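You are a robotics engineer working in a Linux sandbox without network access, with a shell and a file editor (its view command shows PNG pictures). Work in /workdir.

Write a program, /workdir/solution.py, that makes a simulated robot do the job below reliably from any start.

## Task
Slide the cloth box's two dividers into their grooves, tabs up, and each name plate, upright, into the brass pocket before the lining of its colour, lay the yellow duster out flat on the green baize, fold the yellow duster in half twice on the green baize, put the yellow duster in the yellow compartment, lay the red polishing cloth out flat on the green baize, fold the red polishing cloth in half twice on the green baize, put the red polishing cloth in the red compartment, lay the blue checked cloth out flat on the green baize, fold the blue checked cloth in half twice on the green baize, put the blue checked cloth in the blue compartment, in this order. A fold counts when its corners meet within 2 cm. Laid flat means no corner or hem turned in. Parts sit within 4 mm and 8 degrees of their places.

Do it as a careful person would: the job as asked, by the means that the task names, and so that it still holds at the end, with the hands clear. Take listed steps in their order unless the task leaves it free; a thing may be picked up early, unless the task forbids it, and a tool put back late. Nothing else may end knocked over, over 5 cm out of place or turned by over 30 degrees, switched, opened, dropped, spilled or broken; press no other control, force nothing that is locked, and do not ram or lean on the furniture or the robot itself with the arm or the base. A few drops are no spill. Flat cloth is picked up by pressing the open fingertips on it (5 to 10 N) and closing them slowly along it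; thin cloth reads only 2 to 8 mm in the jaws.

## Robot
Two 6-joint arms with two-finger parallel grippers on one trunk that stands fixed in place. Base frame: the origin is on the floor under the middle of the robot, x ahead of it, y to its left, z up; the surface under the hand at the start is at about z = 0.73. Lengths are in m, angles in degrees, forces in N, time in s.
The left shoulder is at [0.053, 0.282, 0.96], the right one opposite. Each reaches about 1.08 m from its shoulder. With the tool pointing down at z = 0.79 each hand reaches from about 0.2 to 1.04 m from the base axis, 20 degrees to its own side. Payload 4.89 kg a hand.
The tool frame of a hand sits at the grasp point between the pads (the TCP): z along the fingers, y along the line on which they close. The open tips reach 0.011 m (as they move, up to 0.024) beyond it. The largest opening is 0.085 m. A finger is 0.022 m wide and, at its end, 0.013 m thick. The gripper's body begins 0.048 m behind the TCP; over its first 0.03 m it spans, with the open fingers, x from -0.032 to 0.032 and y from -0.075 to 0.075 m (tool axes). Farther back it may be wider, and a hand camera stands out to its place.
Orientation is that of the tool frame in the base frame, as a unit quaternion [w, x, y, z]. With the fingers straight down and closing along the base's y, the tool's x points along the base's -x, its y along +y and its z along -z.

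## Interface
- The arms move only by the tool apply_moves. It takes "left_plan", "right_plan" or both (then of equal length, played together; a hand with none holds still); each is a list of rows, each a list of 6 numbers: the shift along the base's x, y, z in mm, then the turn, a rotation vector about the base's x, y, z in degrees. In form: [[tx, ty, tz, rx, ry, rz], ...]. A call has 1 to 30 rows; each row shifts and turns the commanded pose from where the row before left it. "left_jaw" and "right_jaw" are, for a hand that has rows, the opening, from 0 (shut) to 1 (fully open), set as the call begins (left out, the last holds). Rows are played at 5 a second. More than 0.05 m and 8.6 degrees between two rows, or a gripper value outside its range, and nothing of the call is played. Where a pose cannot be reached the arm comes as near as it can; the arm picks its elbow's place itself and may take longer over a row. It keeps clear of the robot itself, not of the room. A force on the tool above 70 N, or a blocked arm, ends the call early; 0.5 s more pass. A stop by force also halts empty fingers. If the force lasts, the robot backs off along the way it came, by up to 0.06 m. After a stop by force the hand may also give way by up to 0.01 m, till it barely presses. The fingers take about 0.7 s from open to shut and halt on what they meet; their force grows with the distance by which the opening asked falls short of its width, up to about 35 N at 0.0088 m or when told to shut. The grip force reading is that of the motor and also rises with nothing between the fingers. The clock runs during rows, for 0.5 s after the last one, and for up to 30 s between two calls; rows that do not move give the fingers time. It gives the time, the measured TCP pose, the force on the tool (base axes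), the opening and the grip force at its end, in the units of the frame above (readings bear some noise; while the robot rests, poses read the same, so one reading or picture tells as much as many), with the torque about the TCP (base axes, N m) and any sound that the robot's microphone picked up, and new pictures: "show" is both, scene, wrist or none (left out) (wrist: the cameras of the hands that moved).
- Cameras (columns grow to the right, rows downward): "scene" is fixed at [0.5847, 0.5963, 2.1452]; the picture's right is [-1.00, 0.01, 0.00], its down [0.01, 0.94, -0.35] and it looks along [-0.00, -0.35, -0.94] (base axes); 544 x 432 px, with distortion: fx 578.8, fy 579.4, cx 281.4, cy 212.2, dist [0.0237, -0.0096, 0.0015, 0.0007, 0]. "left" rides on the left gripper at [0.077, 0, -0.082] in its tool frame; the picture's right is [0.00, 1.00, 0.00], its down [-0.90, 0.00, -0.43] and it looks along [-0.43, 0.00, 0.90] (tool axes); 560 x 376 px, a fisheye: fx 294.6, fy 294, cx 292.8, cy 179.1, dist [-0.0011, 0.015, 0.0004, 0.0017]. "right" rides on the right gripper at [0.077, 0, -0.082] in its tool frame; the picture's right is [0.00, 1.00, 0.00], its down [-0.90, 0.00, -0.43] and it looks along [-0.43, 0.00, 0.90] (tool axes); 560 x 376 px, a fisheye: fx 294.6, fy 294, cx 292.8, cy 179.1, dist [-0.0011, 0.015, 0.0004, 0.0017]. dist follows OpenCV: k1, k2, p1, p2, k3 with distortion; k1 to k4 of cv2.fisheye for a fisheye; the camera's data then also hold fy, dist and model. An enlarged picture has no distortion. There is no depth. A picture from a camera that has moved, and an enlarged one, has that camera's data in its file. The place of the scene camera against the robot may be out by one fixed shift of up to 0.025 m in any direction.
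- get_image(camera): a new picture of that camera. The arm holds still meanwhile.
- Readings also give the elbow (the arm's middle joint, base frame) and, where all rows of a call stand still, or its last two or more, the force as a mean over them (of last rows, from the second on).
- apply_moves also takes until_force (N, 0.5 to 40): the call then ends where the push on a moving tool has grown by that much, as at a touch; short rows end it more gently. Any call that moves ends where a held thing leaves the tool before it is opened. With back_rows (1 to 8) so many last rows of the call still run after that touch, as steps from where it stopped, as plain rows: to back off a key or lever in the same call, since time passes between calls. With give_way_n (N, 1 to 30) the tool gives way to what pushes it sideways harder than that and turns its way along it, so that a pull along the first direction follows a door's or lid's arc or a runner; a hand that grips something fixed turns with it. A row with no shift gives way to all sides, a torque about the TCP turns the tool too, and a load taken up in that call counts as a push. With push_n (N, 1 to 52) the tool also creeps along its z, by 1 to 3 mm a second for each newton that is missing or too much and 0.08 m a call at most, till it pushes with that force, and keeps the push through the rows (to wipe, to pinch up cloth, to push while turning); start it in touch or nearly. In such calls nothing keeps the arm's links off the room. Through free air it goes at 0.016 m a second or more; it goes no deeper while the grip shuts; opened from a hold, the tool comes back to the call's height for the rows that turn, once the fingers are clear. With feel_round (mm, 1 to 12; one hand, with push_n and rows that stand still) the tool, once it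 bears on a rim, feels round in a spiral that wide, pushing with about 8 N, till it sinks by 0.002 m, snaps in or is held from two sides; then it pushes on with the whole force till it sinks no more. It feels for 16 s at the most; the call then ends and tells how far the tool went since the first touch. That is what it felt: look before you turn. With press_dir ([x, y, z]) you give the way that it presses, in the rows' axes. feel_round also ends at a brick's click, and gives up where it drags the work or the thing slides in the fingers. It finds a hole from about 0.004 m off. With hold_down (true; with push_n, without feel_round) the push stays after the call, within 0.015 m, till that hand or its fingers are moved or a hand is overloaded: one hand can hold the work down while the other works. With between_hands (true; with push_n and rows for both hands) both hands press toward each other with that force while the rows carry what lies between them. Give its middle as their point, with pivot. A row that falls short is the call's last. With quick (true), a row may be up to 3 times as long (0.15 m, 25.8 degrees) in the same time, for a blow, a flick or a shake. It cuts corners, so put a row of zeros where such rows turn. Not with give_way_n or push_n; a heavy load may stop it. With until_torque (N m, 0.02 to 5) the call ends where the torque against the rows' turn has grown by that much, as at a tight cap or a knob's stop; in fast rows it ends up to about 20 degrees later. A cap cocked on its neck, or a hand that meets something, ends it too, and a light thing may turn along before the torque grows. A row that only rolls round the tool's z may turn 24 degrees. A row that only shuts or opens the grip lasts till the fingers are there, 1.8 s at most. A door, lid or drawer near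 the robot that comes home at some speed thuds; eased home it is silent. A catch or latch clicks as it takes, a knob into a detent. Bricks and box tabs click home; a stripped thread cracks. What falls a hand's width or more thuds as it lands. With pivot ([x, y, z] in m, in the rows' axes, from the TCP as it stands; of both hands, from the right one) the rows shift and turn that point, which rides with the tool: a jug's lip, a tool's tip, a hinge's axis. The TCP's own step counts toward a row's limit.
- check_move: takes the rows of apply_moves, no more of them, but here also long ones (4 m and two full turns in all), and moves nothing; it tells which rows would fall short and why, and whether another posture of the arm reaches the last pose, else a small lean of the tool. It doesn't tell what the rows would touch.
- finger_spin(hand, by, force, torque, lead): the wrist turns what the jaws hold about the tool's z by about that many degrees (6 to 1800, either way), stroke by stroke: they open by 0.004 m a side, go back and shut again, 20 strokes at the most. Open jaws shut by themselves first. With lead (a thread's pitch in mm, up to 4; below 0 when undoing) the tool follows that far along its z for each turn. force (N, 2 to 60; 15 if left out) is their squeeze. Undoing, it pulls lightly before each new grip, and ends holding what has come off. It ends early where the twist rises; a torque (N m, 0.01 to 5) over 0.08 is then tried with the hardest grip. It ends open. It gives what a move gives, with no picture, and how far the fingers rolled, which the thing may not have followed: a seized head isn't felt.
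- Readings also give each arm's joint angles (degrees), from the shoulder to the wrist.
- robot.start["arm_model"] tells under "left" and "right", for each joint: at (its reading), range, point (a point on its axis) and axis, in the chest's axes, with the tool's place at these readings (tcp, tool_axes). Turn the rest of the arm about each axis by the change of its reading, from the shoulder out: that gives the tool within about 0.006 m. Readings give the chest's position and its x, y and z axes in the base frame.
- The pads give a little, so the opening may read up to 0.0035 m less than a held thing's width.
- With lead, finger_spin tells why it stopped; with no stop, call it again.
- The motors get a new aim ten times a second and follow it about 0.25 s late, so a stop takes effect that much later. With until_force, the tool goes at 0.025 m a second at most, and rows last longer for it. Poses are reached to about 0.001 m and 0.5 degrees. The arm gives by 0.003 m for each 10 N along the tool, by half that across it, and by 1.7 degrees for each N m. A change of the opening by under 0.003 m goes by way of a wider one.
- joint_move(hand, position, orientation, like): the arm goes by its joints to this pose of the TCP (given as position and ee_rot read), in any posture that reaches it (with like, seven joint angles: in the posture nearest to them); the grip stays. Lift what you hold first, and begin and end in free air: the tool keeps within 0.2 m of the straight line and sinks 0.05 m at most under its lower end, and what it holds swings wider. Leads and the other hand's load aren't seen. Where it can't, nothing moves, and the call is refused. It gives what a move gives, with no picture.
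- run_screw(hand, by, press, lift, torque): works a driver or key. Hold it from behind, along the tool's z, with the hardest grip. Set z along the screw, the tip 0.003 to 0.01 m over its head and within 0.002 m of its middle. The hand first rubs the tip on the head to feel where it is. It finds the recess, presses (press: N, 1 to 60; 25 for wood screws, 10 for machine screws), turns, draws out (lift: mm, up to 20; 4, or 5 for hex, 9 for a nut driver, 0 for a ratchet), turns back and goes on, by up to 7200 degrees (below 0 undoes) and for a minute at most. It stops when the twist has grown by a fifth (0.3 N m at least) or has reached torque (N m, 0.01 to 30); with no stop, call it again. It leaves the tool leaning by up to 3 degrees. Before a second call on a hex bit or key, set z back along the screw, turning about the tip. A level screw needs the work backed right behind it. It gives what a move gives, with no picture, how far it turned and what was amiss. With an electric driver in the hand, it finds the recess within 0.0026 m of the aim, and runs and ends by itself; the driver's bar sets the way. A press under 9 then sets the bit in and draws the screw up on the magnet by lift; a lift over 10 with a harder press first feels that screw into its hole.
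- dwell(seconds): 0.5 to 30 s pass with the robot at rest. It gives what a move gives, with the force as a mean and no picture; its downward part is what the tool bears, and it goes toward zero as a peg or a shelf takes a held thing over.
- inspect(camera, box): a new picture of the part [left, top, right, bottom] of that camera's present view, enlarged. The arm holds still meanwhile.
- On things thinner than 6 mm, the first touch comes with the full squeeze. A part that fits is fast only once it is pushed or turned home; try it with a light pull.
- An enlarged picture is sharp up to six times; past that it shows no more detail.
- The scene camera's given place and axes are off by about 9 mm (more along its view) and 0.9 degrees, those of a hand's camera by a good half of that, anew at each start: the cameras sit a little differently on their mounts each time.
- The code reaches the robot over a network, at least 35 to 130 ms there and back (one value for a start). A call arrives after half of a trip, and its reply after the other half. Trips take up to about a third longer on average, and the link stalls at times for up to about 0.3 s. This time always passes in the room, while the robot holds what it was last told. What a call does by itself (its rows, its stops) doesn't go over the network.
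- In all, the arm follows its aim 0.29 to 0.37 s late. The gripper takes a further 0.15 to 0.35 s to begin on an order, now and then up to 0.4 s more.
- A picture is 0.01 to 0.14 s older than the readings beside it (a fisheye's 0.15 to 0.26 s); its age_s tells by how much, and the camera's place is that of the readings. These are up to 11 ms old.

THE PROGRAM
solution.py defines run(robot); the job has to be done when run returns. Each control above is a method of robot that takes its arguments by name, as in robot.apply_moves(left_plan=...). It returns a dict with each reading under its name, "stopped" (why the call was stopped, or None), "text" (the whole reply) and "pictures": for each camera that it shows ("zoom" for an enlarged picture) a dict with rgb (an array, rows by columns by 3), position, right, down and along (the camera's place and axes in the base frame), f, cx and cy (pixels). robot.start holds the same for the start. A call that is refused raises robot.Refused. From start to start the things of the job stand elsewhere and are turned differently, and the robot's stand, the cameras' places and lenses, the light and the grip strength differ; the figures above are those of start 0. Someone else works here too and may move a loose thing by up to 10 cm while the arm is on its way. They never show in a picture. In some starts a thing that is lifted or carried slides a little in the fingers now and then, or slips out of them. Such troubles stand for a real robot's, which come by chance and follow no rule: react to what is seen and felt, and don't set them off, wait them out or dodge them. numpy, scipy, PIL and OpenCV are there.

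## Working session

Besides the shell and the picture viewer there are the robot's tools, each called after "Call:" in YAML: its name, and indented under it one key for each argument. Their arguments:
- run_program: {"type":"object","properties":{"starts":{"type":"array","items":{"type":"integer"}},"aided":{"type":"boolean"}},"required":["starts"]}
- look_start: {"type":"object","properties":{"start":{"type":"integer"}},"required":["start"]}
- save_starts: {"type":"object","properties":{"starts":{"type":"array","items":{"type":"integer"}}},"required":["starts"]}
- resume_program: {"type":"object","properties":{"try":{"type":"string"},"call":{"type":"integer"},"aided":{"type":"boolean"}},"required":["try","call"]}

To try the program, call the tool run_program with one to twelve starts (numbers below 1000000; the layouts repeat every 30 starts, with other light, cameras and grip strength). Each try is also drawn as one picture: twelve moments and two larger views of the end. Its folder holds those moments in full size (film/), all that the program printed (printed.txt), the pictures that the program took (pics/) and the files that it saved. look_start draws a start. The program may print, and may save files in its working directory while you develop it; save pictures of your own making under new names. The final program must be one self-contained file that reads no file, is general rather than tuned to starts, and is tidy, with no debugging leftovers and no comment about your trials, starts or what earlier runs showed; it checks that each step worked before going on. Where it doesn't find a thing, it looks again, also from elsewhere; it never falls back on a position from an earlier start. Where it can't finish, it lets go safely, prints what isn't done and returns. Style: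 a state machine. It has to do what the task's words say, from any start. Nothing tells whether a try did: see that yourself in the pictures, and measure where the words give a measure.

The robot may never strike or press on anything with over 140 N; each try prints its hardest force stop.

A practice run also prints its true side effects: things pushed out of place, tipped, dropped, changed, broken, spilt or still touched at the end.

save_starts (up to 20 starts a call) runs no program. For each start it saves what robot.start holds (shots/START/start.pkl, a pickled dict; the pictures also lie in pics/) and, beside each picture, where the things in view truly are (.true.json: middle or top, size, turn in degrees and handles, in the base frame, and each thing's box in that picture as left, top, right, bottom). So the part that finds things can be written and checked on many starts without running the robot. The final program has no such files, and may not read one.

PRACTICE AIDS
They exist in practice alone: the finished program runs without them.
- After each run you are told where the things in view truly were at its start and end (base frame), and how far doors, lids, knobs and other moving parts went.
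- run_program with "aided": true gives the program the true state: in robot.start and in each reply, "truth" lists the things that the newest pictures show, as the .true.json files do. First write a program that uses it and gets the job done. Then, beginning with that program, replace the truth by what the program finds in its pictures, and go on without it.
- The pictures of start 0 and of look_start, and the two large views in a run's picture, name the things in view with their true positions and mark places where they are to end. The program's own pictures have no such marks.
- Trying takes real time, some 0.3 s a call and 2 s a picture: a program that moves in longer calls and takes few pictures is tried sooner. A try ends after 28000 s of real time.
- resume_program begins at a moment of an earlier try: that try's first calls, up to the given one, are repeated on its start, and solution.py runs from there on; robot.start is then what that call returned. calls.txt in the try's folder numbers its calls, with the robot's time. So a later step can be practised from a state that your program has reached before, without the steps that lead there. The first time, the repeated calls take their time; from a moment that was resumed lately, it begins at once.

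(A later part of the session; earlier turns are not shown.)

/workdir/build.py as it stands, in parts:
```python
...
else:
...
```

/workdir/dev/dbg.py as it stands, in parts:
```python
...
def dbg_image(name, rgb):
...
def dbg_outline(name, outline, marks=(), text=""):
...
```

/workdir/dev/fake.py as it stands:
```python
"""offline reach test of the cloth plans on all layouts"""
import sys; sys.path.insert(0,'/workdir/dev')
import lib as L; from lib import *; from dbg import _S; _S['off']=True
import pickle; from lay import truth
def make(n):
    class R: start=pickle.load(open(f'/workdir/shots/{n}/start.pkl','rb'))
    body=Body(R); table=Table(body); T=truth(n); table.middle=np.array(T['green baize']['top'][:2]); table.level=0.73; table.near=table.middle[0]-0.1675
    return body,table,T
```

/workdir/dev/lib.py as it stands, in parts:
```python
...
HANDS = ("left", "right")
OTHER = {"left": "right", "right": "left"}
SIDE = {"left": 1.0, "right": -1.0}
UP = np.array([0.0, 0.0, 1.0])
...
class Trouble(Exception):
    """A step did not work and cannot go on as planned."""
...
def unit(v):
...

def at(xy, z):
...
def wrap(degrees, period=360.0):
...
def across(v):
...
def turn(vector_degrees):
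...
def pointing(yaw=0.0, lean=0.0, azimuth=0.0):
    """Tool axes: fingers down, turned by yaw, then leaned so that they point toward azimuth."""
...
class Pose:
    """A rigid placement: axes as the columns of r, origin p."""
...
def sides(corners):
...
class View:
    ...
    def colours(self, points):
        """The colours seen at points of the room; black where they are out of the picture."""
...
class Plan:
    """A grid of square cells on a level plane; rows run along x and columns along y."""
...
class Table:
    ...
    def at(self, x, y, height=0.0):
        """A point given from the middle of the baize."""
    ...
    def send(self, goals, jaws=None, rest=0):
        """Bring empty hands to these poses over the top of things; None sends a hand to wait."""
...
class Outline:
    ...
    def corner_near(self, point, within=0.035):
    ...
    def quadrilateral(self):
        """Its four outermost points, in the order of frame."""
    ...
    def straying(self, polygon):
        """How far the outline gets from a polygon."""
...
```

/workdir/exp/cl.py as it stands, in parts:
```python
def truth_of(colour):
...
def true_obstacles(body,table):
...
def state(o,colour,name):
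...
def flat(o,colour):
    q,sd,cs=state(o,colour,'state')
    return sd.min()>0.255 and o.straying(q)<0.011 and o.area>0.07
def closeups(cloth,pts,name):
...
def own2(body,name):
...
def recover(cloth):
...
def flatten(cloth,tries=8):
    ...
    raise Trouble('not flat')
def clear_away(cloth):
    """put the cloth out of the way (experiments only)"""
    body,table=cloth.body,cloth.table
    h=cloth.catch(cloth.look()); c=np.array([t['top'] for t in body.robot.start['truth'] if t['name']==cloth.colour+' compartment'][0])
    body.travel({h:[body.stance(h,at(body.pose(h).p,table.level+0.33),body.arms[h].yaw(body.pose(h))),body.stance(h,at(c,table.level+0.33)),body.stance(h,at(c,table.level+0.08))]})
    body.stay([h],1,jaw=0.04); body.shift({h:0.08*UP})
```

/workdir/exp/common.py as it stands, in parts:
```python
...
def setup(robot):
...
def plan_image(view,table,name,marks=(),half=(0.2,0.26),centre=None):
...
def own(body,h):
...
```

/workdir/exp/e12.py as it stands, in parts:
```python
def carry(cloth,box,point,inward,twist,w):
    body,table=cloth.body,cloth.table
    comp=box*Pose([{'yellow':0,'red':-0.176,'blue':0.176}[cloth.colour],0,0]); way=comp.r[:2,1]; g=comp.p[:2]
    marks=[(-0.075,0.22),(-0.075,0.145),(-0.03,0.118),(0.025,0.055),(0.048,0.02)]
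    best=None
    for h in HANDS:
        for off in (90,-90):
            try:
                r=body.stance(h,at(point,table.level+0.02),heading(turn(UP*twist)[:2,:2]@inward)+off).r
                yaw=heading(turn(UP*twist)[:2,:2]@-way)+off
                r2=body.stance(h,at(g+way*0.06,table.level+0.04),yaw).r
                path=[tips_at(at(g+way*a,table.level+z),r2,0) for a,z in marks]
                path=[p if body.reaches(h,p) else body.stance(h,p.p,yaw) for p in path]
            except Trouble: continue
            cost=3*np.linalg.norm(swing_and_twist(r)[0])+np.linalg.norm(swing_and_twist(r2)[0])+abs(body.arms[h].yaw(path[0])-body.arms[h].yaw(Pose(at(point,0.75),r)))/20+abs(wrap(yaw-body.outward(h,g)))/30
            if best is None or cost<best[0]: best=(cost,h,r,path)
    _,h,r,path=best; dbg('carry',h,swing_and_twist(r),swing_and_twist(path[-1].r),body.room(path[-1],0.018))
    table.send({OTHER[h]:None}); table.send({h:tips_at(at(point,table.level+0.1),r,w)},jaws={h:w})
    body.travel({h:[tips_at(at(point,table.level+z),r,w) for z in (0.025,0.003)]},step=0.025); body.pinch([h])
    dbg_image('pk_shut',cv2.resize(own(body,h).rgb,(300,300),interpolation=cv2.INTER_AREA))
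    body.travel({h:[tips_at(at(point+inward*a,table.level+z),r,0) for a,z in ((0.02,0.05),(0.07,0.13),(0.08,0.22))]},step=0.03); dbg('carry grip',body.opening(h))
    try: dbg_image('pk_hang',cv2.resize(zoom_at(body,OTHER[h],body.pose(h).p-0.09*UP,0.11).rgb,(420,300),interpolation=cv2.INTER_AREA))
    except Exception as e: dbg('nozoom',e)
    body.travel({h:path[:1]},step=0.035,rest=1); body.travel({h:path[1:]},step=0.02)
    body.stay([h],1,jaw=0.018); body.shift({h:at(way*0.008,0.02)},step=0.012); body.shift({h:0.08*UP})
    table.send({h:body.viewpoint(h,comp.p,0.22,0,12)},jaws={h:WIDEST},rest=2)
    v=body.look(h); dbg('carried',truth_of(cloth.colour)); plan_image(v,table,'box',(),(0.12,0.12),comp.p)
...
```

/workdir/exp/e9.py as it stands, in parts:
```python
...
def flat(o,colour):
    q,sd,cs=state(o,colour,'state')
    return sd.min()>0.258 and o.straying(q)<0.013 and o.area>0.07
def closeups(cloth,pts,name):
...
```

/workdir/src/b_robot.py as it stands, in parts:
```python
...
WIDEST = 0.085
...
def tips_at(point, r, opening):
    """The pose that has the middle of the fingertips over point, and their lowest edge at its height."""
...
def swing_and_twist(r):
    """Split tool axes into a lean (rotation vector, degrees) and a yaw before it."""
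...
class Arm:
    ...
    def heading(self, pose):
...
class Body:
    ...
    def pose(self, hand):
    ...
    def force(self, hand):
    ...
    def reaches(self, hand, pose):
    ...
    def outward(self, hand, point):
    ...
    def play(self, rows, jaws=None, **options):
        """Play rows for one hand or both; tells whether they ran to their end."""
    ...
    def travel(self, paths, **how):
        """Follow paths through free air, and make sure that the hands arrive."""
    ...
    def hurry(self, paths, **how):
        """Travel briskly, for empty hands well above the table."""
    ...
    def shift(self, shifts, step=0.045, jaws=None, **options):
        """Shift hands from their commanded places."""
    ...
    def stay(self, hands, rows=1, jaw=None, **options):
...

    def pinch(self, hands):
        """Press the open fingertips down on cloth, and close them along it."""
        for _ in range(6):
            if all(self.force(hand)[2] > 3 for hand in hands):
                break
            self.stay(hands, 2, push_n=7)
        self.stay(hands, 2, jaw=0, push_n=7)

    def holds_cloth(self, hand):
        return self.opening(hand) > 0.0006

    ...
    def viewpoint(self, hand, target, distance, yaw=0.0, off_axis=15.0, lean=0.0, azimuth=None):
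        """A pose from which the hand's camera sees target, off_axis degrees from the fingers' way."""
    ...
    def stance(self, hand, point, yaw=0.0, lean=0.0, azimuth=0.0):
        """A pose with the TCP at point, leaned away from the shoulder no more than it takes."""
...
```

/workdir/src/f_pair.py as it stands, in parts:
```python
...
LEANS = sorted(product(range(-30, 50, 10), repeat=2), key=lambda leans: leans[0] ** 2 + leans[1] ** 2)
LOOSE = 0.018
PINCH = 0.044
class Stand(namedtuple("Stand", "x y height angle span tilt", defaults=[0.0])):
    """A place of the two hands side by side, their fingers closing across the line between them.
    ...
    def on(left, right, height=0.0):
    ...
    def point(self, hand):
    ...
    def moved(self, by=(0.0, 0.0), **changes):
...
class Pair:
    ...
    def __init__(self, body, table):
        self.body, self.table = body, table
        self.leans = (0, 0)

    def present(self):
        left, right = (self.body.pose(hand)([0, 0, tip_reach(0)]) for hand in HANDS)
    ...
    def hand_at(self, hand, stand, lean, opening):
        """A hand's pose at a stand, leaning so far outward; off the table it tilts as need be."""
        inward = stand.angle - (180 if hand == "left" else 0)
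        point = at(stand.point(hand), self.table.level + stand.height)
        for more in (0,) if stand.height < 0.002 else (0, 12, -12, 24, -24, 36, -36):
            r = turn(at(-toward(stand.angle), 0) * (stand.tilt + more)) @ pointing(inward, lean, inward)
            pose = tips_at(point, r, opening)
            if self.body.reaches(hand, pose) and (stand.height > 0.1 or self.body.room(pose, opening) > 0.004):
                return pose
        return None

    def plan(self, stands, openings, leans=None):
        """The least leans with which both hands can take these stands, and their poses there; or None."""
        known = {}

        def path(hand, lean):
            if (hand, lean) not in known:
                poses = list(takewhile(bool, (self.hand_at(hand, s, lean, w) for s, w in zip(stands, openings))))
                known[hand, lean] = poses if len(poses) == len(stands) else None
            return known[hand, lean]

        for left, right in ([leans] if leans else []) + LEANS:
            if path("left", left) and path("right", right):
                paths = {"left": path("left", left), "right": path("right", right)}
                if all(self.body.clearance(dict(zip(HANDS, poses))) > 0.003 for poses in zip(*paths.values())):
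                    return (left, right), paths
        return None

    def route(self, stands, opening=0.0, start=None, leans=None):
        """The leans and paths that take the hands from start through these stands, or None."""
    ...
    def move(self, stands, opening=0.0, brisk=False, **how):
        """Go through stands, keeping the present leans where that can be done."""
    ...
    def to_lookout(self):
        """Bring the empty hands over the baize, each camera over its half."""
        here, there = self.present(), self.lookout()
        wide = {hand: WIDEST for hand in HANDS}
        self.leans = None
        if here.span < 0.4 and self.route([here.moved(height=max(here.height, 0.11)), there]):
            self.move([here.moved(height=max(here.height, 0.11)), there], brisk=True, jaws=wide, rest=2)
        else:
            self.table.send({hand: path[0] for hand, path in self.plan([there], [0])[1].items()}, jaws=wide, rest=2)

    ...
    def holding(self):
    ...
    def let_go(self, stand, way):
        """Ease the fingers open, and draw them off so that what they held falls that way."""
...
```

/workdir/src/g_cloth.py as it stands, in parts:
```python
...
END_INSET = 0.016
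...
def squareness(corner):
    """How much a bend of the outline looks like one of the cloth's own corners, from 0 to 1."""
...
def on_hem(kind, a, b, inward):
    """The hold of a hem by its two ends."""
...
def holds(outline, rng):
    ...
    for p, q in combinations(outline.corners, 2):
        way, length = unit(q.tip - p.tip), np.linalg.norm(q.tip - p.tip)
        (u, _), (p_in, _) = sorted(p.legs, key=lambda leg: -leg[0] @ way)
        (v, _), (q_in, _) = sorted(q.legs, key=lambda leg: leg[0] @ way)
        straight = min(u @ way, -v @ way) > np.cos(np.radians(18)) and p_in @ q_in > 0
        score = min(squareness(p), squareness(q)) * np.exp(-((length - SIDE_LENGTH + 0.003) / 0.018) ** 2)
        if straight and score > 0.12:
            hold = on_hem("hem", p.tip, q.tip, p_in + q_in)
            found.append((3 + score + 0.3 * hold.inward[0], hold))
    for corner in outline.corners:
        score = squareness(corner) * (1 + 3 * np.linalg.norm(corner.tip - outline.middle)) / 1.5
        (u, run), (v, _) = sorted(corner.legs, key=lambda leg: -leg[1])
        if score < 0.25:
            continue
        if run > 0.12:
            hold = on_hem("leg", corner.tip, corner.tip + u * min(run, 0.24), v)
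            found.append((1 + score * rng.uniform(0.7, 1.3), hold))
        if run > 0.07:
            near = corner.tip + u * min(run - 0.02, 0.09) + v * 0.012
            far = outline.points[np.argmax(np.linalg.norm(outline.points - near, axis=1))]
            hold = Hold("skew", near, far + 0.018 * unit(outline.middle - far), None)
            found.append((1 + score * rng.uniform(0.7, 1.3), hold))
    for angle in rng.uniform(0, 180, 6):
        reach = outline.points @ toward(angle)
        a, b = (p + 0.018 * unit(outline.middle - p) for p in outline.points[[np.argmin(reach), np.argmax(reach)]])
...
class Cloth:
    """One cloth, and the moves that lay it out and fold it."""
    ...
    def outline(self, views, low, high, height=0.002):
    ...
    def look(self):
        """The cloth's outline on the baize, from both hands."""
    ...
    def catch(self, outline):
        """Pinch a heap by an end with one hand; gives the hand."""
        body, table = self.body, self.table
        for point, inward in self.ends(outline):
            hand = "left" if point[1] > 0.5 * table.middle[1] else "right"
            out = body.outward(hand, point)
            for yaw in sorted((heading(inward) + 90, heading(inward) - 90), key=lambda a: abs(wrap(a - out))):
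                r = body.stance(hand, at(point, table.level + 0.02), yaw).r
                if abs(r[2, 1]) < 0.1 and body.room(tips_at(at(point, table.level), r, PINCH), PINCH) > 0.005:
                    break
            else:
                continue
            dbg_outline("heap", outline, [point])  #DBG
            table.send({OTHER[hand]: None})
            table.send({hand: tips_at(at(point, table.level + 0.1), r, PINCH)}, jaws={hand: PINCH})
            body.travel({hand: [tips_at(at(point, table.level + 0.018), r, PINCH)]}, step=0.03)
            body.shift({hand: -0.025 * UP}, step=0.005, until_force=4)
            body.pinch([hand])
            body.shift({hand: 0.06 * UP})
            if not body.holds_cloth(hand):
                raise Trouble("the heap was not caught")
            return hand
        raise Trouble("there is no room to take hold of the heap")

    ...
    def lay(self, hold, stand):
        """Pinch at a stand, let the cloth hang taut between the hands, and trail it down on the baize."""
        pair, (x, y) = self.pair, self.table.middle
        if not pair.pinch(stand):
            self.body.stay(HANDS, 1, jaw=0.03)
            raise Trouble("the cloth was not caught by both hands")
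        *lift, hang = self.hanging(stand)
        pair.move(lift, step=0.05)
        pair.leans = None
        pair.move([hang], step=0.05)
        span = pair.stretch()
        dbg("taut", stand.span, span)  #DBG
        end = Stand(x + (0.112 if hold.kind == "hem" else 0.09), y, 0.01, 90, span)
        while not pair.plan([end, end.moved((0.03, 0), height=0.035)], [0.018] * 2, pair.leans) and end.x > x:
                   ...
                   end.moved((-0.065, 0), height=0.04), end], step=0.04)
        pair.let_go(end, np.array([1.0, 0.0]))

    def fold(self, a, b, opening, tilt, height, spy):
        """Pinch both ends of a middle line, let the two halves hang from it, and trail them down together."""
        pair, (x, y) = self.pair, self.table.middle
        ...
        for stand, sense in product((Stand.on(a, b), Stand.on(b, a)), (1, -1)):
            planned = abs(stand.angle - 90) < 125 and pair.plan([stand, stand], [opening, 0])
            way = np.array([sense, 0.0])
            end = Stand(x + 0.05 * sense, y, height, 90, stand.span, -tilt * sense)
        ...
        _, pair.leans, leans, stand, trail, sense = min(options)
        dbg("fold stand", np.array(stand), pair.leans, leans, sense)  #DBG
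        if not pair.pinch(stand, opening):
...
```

View /workdir/v/a.png

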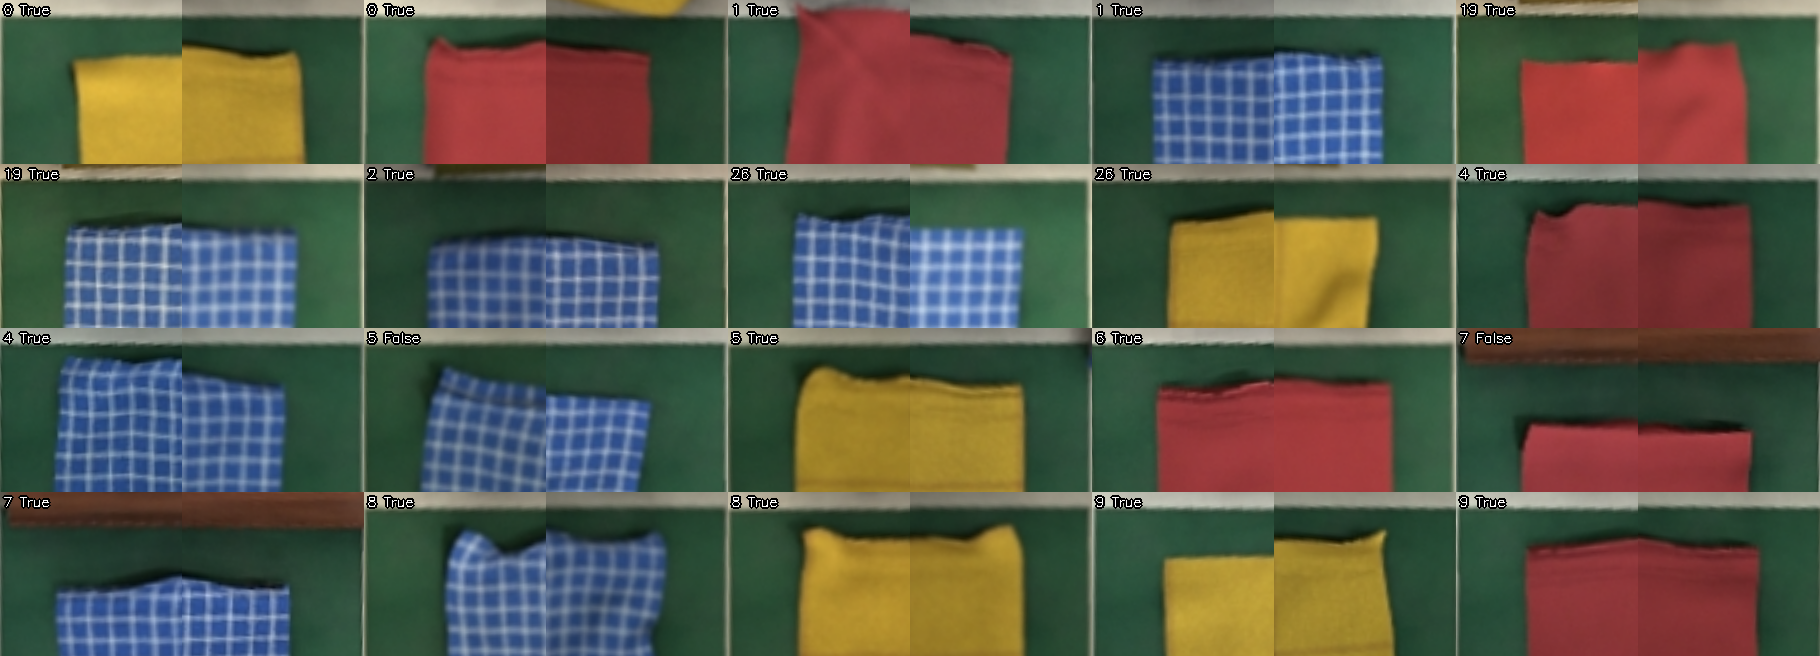

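```bash
cd /workdir; python3 - <<'E'
s=open('src/b_robot.py').read()
a=s.index("    def pinch("); b=s.index("    def holds_cloth")
s=s[:a]+'''    def press(self, hands):
        """Bear down with the fingertips on what lies just under them."""
        for _ in range(6):
            if all(self.force(hand)[2] > 3 for hand in hands):
                break
            self.stay(hands, 2, push_n=7)

    def pinch(self, hands):
        """Press the open fingertips down on cloth, and close them along it."""
        self.press(hands)
        self.stay(hands, 2, jaw=0, push_n=7)

    def sweep(self, ways, first, last):
        """Pressing down, go from one opening to another with one finger at rest; ways point to the other finger."""
        count = int(np.ceil(abs(last - first) / 0.012))
        for opening in np.linspace(first, last, count + 1)[1:]:
            rows = {hand: [np.r_[way * 500 * (last - first) / count, 0, 0, 0, 0], np.zeros(6)] for hand, way in ways.items()}
            self.play(rows, {hand: opening for hand in ways}, push_n=7)

'''+s[b:]
open('src/b_robot.py','w').write(s)

s=open('src/f_pair.py').read()
s=s.replace("        self.leans = (0, 0)\n","        self.leans = (0, 0)\n        self.turns = {hand: 0 for hand in HANDS}\n")
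s=s.replace("pointing(inward, lean, inward)","pointing(inward + self.turns[hand], lean, inward)")
s=s.replace("def plan(self, stands, openings, leans=None):","def plan(self, stands, openings, leans=None, choices=LEANS):")
s=s.replace("([leans] if leans else []) + LEANS:","([leans] if leans else []) + choices:")
s=s.replace("        self.leans = None\n        if here.span","        self.leans, self.turns = None, {hand: 0 for hand in HANDS}\n        if here.span")
s+='''
    def iron(self, stand):
        """Pin the cloth with the rear fingers just behind a stand, and stroke the front ones out over its hem."""
        start = stand.moved(-0.014 * stand.front)
        self.move([start.moved(height=0.035)], jaws={hand: 0 for hand in HANDS}, rest=1)
        self.move([start.moved(height=0.0005)], step=0.015)
        self.body.press(HANDS)
        self.body.sweep({hand: stand.front for hand in HANDS}, 0, 0.034)
        self.body.shift({hand: 0.04 * UP for hand in HANDS})
'''
open('src/f_pair.py','w').write(s)

s=open('src/g_cloth.py').read()
s=s.replace('''        pair.let_go(end, np.array([1.0, 0.0]))
''','''        pair.let_go(end, np.array([1.0, 0.0]))
        if hold.kind == "hem":
            pair.iron(end)
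''')
s=s.replace('''            hold = on_hem("leg", corner.tip, corner.tip + u * min(run, 0.24), v)
            found.append((1 + score * rng.uniform(0.7, 1.3), hold))''','''            hold = on_hem("leg", corner.tip, corner.tip + u * min(run, rng.uniform(0.17, 0.24)), v)
            found.append((1 + score * rng.uniform(0.7, 1.3) + 3 * (min(run, 0.22) - 0.15), hold))''')
s=s.replace('''    for corner in outline.corners:
        score = squareness(corner) * (1''','''    for p, q in sides(outline.quadrilateral()) if outline.area > 0.045 else ():
        ends = [outline.corner_near(point, 0.02) for point in (p, q)]
        score = sum(squareness(end) for end in ends if end) / 2 + rng.uniform(0, 0.3)
        if 0.21 < np.linalg.norm(q - p) < 0.3:
            found.append((1.3 + score, on_hem("side", p, q, outline.middle - p)))
    for corner in outline.corners:
        score = squareness(corner) * (1''')
s=s.replace("found.append((3 + score + 0.3 * hold.inward[0], hold))","found.append((3 + score + 0.3 * hold.inward[0] + rng.uniform(0, 0.15), hold))")
s=s.replace("    def fold(self, a, b, opening, tilt, height, spy):","    def fold(self, a, b, opening, tilt, height, spy, low=None):")
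s=s.replace('''            planned = abs(stand.angle - 90) < 125 and pair.plan([stand, stand], [opening, 0])
            way''','''            k = int(np.linalg.norm(stand.point("left") - b) > 0.01)
            choices = [leans for leans in LEANS if not low or leans[k] == low]
            planned = abs(stand.angle - 90) < 125 and pair.plan([stand, stand], [opening, 0], None, choices)
            way''')
open('src/g_cloth.py','w').write(s)
s=open('exp/cl.py').read()
s=s.replace("o.straying(q)<0.011","o.straying(q)<0.013").replace("tries=8","tries=9")
a=s.index("def clear_away")
s=s[:a]+'''def clear_away(cloth):
    """put the cloth out of the way (experiments only)"""
    body,table=cloth.body,cloth.table
    for k in range(4):
        try: h=cloth.catch(cloth.look()); break
        except Trouble as e: dbg('trouble',e)
    c=table.at(0.26,0.1*SIDE[h]-0.06)
    body.travel({h:[body.stance(h,at(body.pose(h).p,table.level+0.33),body.arms[h].yaw(body.pose(h))),body.stance(h,at(c,table.level+0.33)),body.stance(h,at(c,table.level+0.11))]})
    body.stay([h],1,jaw=0.04); body.shift({h:0.08*UP})
'''
open('exp/cl.py','w').write(s)
E
cat > exp/e13.py <<'E'
def carry(cloth,box,edge,inward,bite):
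    body,table=cloth.body,cloth.table; w=bite+0.012; point=edge+inward*(bite-w/2)
    comp=box*Pose([{'yellow':0,'red':-0.176,'blue':0.176}[cloth.colour],0,0]); way=comp.r[:2,1]; g=comp.p[:2]
    marks=[(-0.075,0.22),(-0.075,0.135),(-0.03,0.108),(0.02,0.05),(0.04,0.018)]
    best=None
    for h in HANDS:
        for off in (90,-90):
            try:
                r=turn(at(-across(inward),0)*2)@body.stance(h,at(point,table.level+0.02),heading(inward)+off).r
                yaw=heading(-way)+off
                r2=body.stance(h,at(g+way*0.06,table.level+0.04),yaw).r
                path=[tips_at(at(g+way*a,table.level+z),r2,0) for a,z in marks]
                path=[p if body.reaches(h,p) else body.stance(h,p.p,yaw) for p in path]
            except Trouble: continue
            cost=3*np.linalg.norm(swing_and_twist(r)[0])+np.linalg.norm(swing_and_twist(r2)[0])+abs(body.arms[h].yaw(path[0])-body.arms[h].yaw(Pose(at(point,0.75),r)))/20+abs(wrap(yaw-body.outward(h,g)))/30
            if best is None or cost<best[0]: best=(cost,h,r,path)
    _,h,r,path=best; dbg('carry',h)
    table.send({OTHER[h]:None}); table.send({h:tips_at(at(point,table.level+0.1),r,w)},jaws={h:w})
    body.travel({h:[tips_at(at(point,table.level+z),r,w) for z in (0.025,0.001)]},step=0.025); body.press([h]); body.sweep({h:-inward},w,0)
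    dbg_image('pk_shut',cv2.resize(own(body,h).rgb,(300,300),interpolation=cv2.INTER_AREA)); point=edge+inward*bite
    body.travel({h:[tips_at(at(point+inward*a,table.level+z),r,0) for a,z in ((0.02,0.05),(0.07,0.13),(0.08,0.22))]},step=0.03); dbg('carry grip',body.opening(h))
    dbg_image('pk_hang',cv2.resize(own(body,h).rgb,(300,300),interpolation=cv2.INTER_AREA))
    body.travel({h:path[:1]},step=0.035,rest=1); body.travel({h:path[1:]},step=0.02)
    body.stay([h],1,jaw=0.018); body.shift({h:at(way*0.008,0.02)},step=0.012); body.shift({h:0.08*UP})
    table.send({h:body.viewpoint(h,comp.p,0.24,0,18)},jaws={h:WIDEST},rest=2)
    v=body.look(h); dbg('carried',truth_of(cloth.colour)); plan_image(v,table,'box',(),(0.11,0.11),comp.p)
def close(cloth,name):
    body,table=cloth.body,cloth.table; pair=cloth.pair
    body.shift({h:0.06*UP for h in HANDS}); pair.turns={h:0 for h in HANDS}; pair.leans=None
    body.hurry(pair.plan([Stand(*table.middle,0.13,90,0.2)],[WIDEST])[1],jaws={h:WIDEST for h in HANDS},rest=2); ims=[]
    plan=Plan(table.middle-(0.11,0.16),table.middle+(0.11,0.16),table.level+0.004,0.0006)
    a,b=[body.look(h).colours(plan.points) for h in HANDS]; n=a.shape[1]//2
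    dbg_image(name,np.hstack([b[:,:n],a[:,n:]])[::-1,::-1])
def fold_across(cloth,a,b,bite,land,spy):
    body,table,pair=cloth.body,cloth.table,cloth.pair; x,y=table.middle
    u=unit(a-b); w=bite+0.012; pa=a-u*END_INSET; pb=b+u*bite; p0=b+u*(bite-w/2); options=[]
    for h,t in product(HANDS,(90,-90)):
        S=(lambda p:Stand.on(p,pa)) if h=='left' else (lambda p:Stand.on(pa,p))
        L=(lambda m,n:(m,n)) if h=='left' else (lambda m,n:(n,m))
        pair.turns={h:t,OTHER[h]:0}; first,stand=S(p0),S(pb)
        pl=pair.plan([first.moved(height=0.09),first,stand],[w,w,0.02],None,[L(2,n) for n in (10,20,30,40,50)])
        end=Stand(x+0.05,y,0.012,90,stand.span)
        trail=[end.moved((-back,0),height=up) for back,up in ((0.155,0.145),(0.11,0.11),(0.04,0.045),(0,0.012))]
        laid=pl and pair.plan(trail,[0,0,0,0.018],None,[L(land,n) for n in (0,10,20,30)])
        if laid and pair.route([stand.moved(height=0.14),trail[0]],start=stand.moved(height=0.09),leans=laid[0]):
            options.append((sum(pl[0])+abs(wrap(body.arms[h].yaw(pl[1][h][0])-body.outward(h,p0)))/20,h,t,first,stand,pl[0],laid[0],trail))
    if not options: raise Trouble('across fold out of reach')
    _,h,t,first,stand,pair.leans,leans,trail=min(options); g=OTHER[h]; pair.turns={h:t,g:0}; dbg('fold stand',h,t,np.array(stand),pair.leans,leans)
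    pair.move([first.moved(height=0.09)],w,brisk=True,jaws={h:w,g:PINCH})
    pair.move([first.moved(height=0.02),first.moved(height=0.0005)],w,step=0.025)
    body.press(HANDS); body.sweep({h:-u},w,0); body.pinch([g]); spy('shut')
    if not pair.holding():
        body.stay(HANDS,1,jaw=0.03); raise Trouble('not caught')
    pair.move([stand.moved(height=0.04)],step=0.02,rest=1); spy('low')
    pair.leans=leans; pair.move([stand.moved(height=0.14)],step=0.025); pair.move(trail[:1],step=0.03,rest=1); spy('top')
    pair.move(trail[1:],step=0.02); spy('land')
    body.stay(HANDS,1,jaw=LOOSE); body.shift({h:np.array([0,0.035*SIDE[h],0.02]),g:np.array([0.03,0,0.025])},step=0.013)
    return 1,g
def run(robot):
    body,table=setup(robot); box,T=true_obstacles(body,table); S=start_number(); I=[0,1,2,3,4,5,6,7,8,9,19,26].index(S)
    for k,colour in enumerate((('yellow','red'),('red','blue'),('blue','yellow'))[I%3]):
      try:
        cloth=Cloth(colour,body,table); cloth.rng=np.random.default_rng(S*3+k+200)
        q=flatten(cloth).quadrilateral()
        V=('lean','a50','lean','a20')[(I//3+k)%4]; dbg('VARIANT',colour,V); bias=np.array([-0.004 if V=='lean' else 0,0])
        s1,_=cloth.fold(q[[0,1]].mean(0)+bias,q[[2,3]].mean(0)+bias,0.05,0,0.008,lambda n:None)
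        close(cloth,'k1'); o=cloth.look(); q,_,_=state(o,colour,'fold1'); dbg_outline('fold1',o,[],f'{S} {V}')
        mid=q.mean(0); u=unit(q[[1,2]].mean(0)-q[[0,3]].mean(0)); on=o.points[np.abs((o.points-mid)@across(u))<0.012]; d=(on-mid)@u
        far,near=mid+u*np.median(d[d>0]),mid+u*np.median(d[d<0]); dbg('width',np.linalg.norm(far-near))
        spy=lambda n:own2(body,f'b{V}{n}')
        if V=='lean': s2,hs=cloth.fold(far,near-u*0.004,0.05,0,0.011,spy,low=30)
        else: s2,hs=fold_across(cloth,far,near,0.032,int(V[1:]),spy)
        close(cloth,'k2'); o=cloth.look(); q,_,_=state(o,colour,'fold2'); dbg_outline('fold2',o,[],f'{S} {V} s{s2} {hs}')
        sp=q[[1,2]] if s2>0 else q[[0,3]]; centre,end=(sp[0],sp[1]) if hs=='right' else (sp[1],sp[0])
        inward=across(unit(end-centre)); inward*=np.sign(inward@(o.middle-centre))
        carry(cloth,box,(centre+end)/2,inward,0.026)
      except Trouble as e:
        dbg('FAILED',e); recover(cloth)
        if k==0: clear_away(cloth)
E
python3 build.py exp/cl.py exp/e13.py; cat > dev/t_fold.py <<'E'
from fake import *
exec(open('/workdir/exp/cl.py').read()); exec(open('/workdir/exp/e13.py').read())
class Stop(Exception): pass
for n in [0,1,2,3,4,5,6,7,8,9,19,26]:
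    body,table,T=make(n)
    start_number=lambda:n
    true_obstacles(body,table); c=Cloth('red',body,table); out=[]
    dbg=L.dbg=lambda *a: out.append(str([x for x in a[1:] if not isinstance(x,np.ndarray)]))
    def stop(*a,**k): raise Stop
    c.pair.pinch=c.pair.move=stop; m=table.middle; a,b=m+(0.0675,0),m-(0.0675,0)
    for f in (lambda:c.fold(a,b,0.05,0,0.011,None,low=30),lambda:fold_across(c,a,b,0.032,50,None),lambda:fold_across(c,a,b,0.032,20,None)):
        try: f()
        except Stop: pass
        except Trouble as e: out.append('NO')
    print(n,m,*out)
E
cd dev; time python3 t_fold.py
```

```text
0 [0.618 0.04 ] [(0, 30), (10, 10), 1] NO NO
1 [ 0.618 -0.11 ] [(0, 30), (10, 10), 1] ['right', -90, (20, 2), (0, 50)] ['right', -90, (20, 2), (10, 20)]
2 [ 0.568 -0.06 ] [(0, 30), (10, 10), 1] NO NO
3 [0.467 0.34 ] NO NO NO
4 [0.517 0.09 ] [(0, 30), (10, 10), 1] NO NO
5 [0.518 0.09 ] [(0, 30), (10, 10), 1] ['left', 90, (2, 20), (50, 0)] ['left', 90, (2, 20), (20, 10)]
6 [ 0.518 -0.06 ] [(0, 30), (10, 10), 1] ['right', -90, (20, 2), (0, 50)] ['right', -90, (20, 2), (10, 20)]
7 [0.667 0.04 ] [(0, 30), (10, 10), 1] NO NO
8 [0.518 0.09 ] [(0, 30), (10, 10), 1] ['left', 90, (2, 20), (50, 0)] ['left', 90, (2, 20), (20, 10)]
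9 [0.567 0.04 ] [(0, 30), (10, 10), 1] NO NO
19 [ 0.668 -0.06 ] [(0, 30), (10, 10), 1] NO NO
26 [ 0.568 -0.26 ] [(0, 30), (10, 10), 1] NO NO
real	0m15.400s
user	0m15.192s
sys	0m0.278s
```

```bash
cd /workdir; ls; ls src exp dev; wc -l src/*.py exp/*.py; cat build.py
```

```text
build.py
dev
exp
mo.py
mont.py
pics
runs
sh.sh
shots
solution.py
src
start0
tab.py
v
dev:
FF.pkl
__pycache__
cal
cal0.pkl
cal7.pkl
dbg.py
fake.py
fl.py
lay.py
lib.py
t_arm.py
t_arm2.py
t_c.py
t_cal.py
t_cal2.py
t_col.py
t_fold.py
t_m2.py
t_m3.py
t_meas.py
t_o.py
vw.py
vz.py
vz2.py
xl.py

exp:
cl.py
common.py
e1.py
e10.py
e11.py
e12.py
e13.py
e2.py
e3.py
e4.py
e5.py
e6.py
e7.py
e8.py
e9.py

src:
a_geometry.py
b_robot.py
c_table.py
e_outline.py
f_pair.py
g_cloth.py
  334 src/a_geometry.py
  267 src/b_robot.py
  140 src/c_table.py
   88 src/e_outline.py
  145 src/f_pair.py
  192 src/g_cloth.py
   85 exp/cl.py
  163 exp/common.py
    5 exp/e1.py
   46 exp/e10.py
   15 exp/e11.py
   52 exp/e12.py
   79 exp/e13.py
   16 exp/e2.py
   20 exp/e3.py
   17 exp/e4.py
   13 exp/e5.py
   13 exp/e6.py
   22 exp/e7.py
   35 exp/e8.py
   73 exp/e9.py
 1820 total
#!/usr/bin/env python3
"""build.py [experiment.py ...] : development build;  build.py final : the clean file"""
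import sys,glob,re
args=sys.argv[1:]
parts=[open(f).read().rstrip('\n')+'\n' for f in sorted(glob.glob('/workdir/src/*.py'))]
src='\n\n'.join(parts)
hook="import sys; sys.path.insert(0, '/workdir/dev'); from dbg import *; from dbg import _S\n"
open('/workdir/dev/lib.py','w').write(hook+src)
if args==['final']:
    src=''.join(l for l in src.splitlines(True) if not l.rstrip().endswith('#DBG'))
    assert 'dbg' not in src.lower()
else:
    src=hook+src+''.join('\n\n'+open(a).read() for a in (['/workdir/exp/common.py']+args if args else []))
open('/workdir/solution.py','w').write(src)
compile(src,'solution.py','exec')
```

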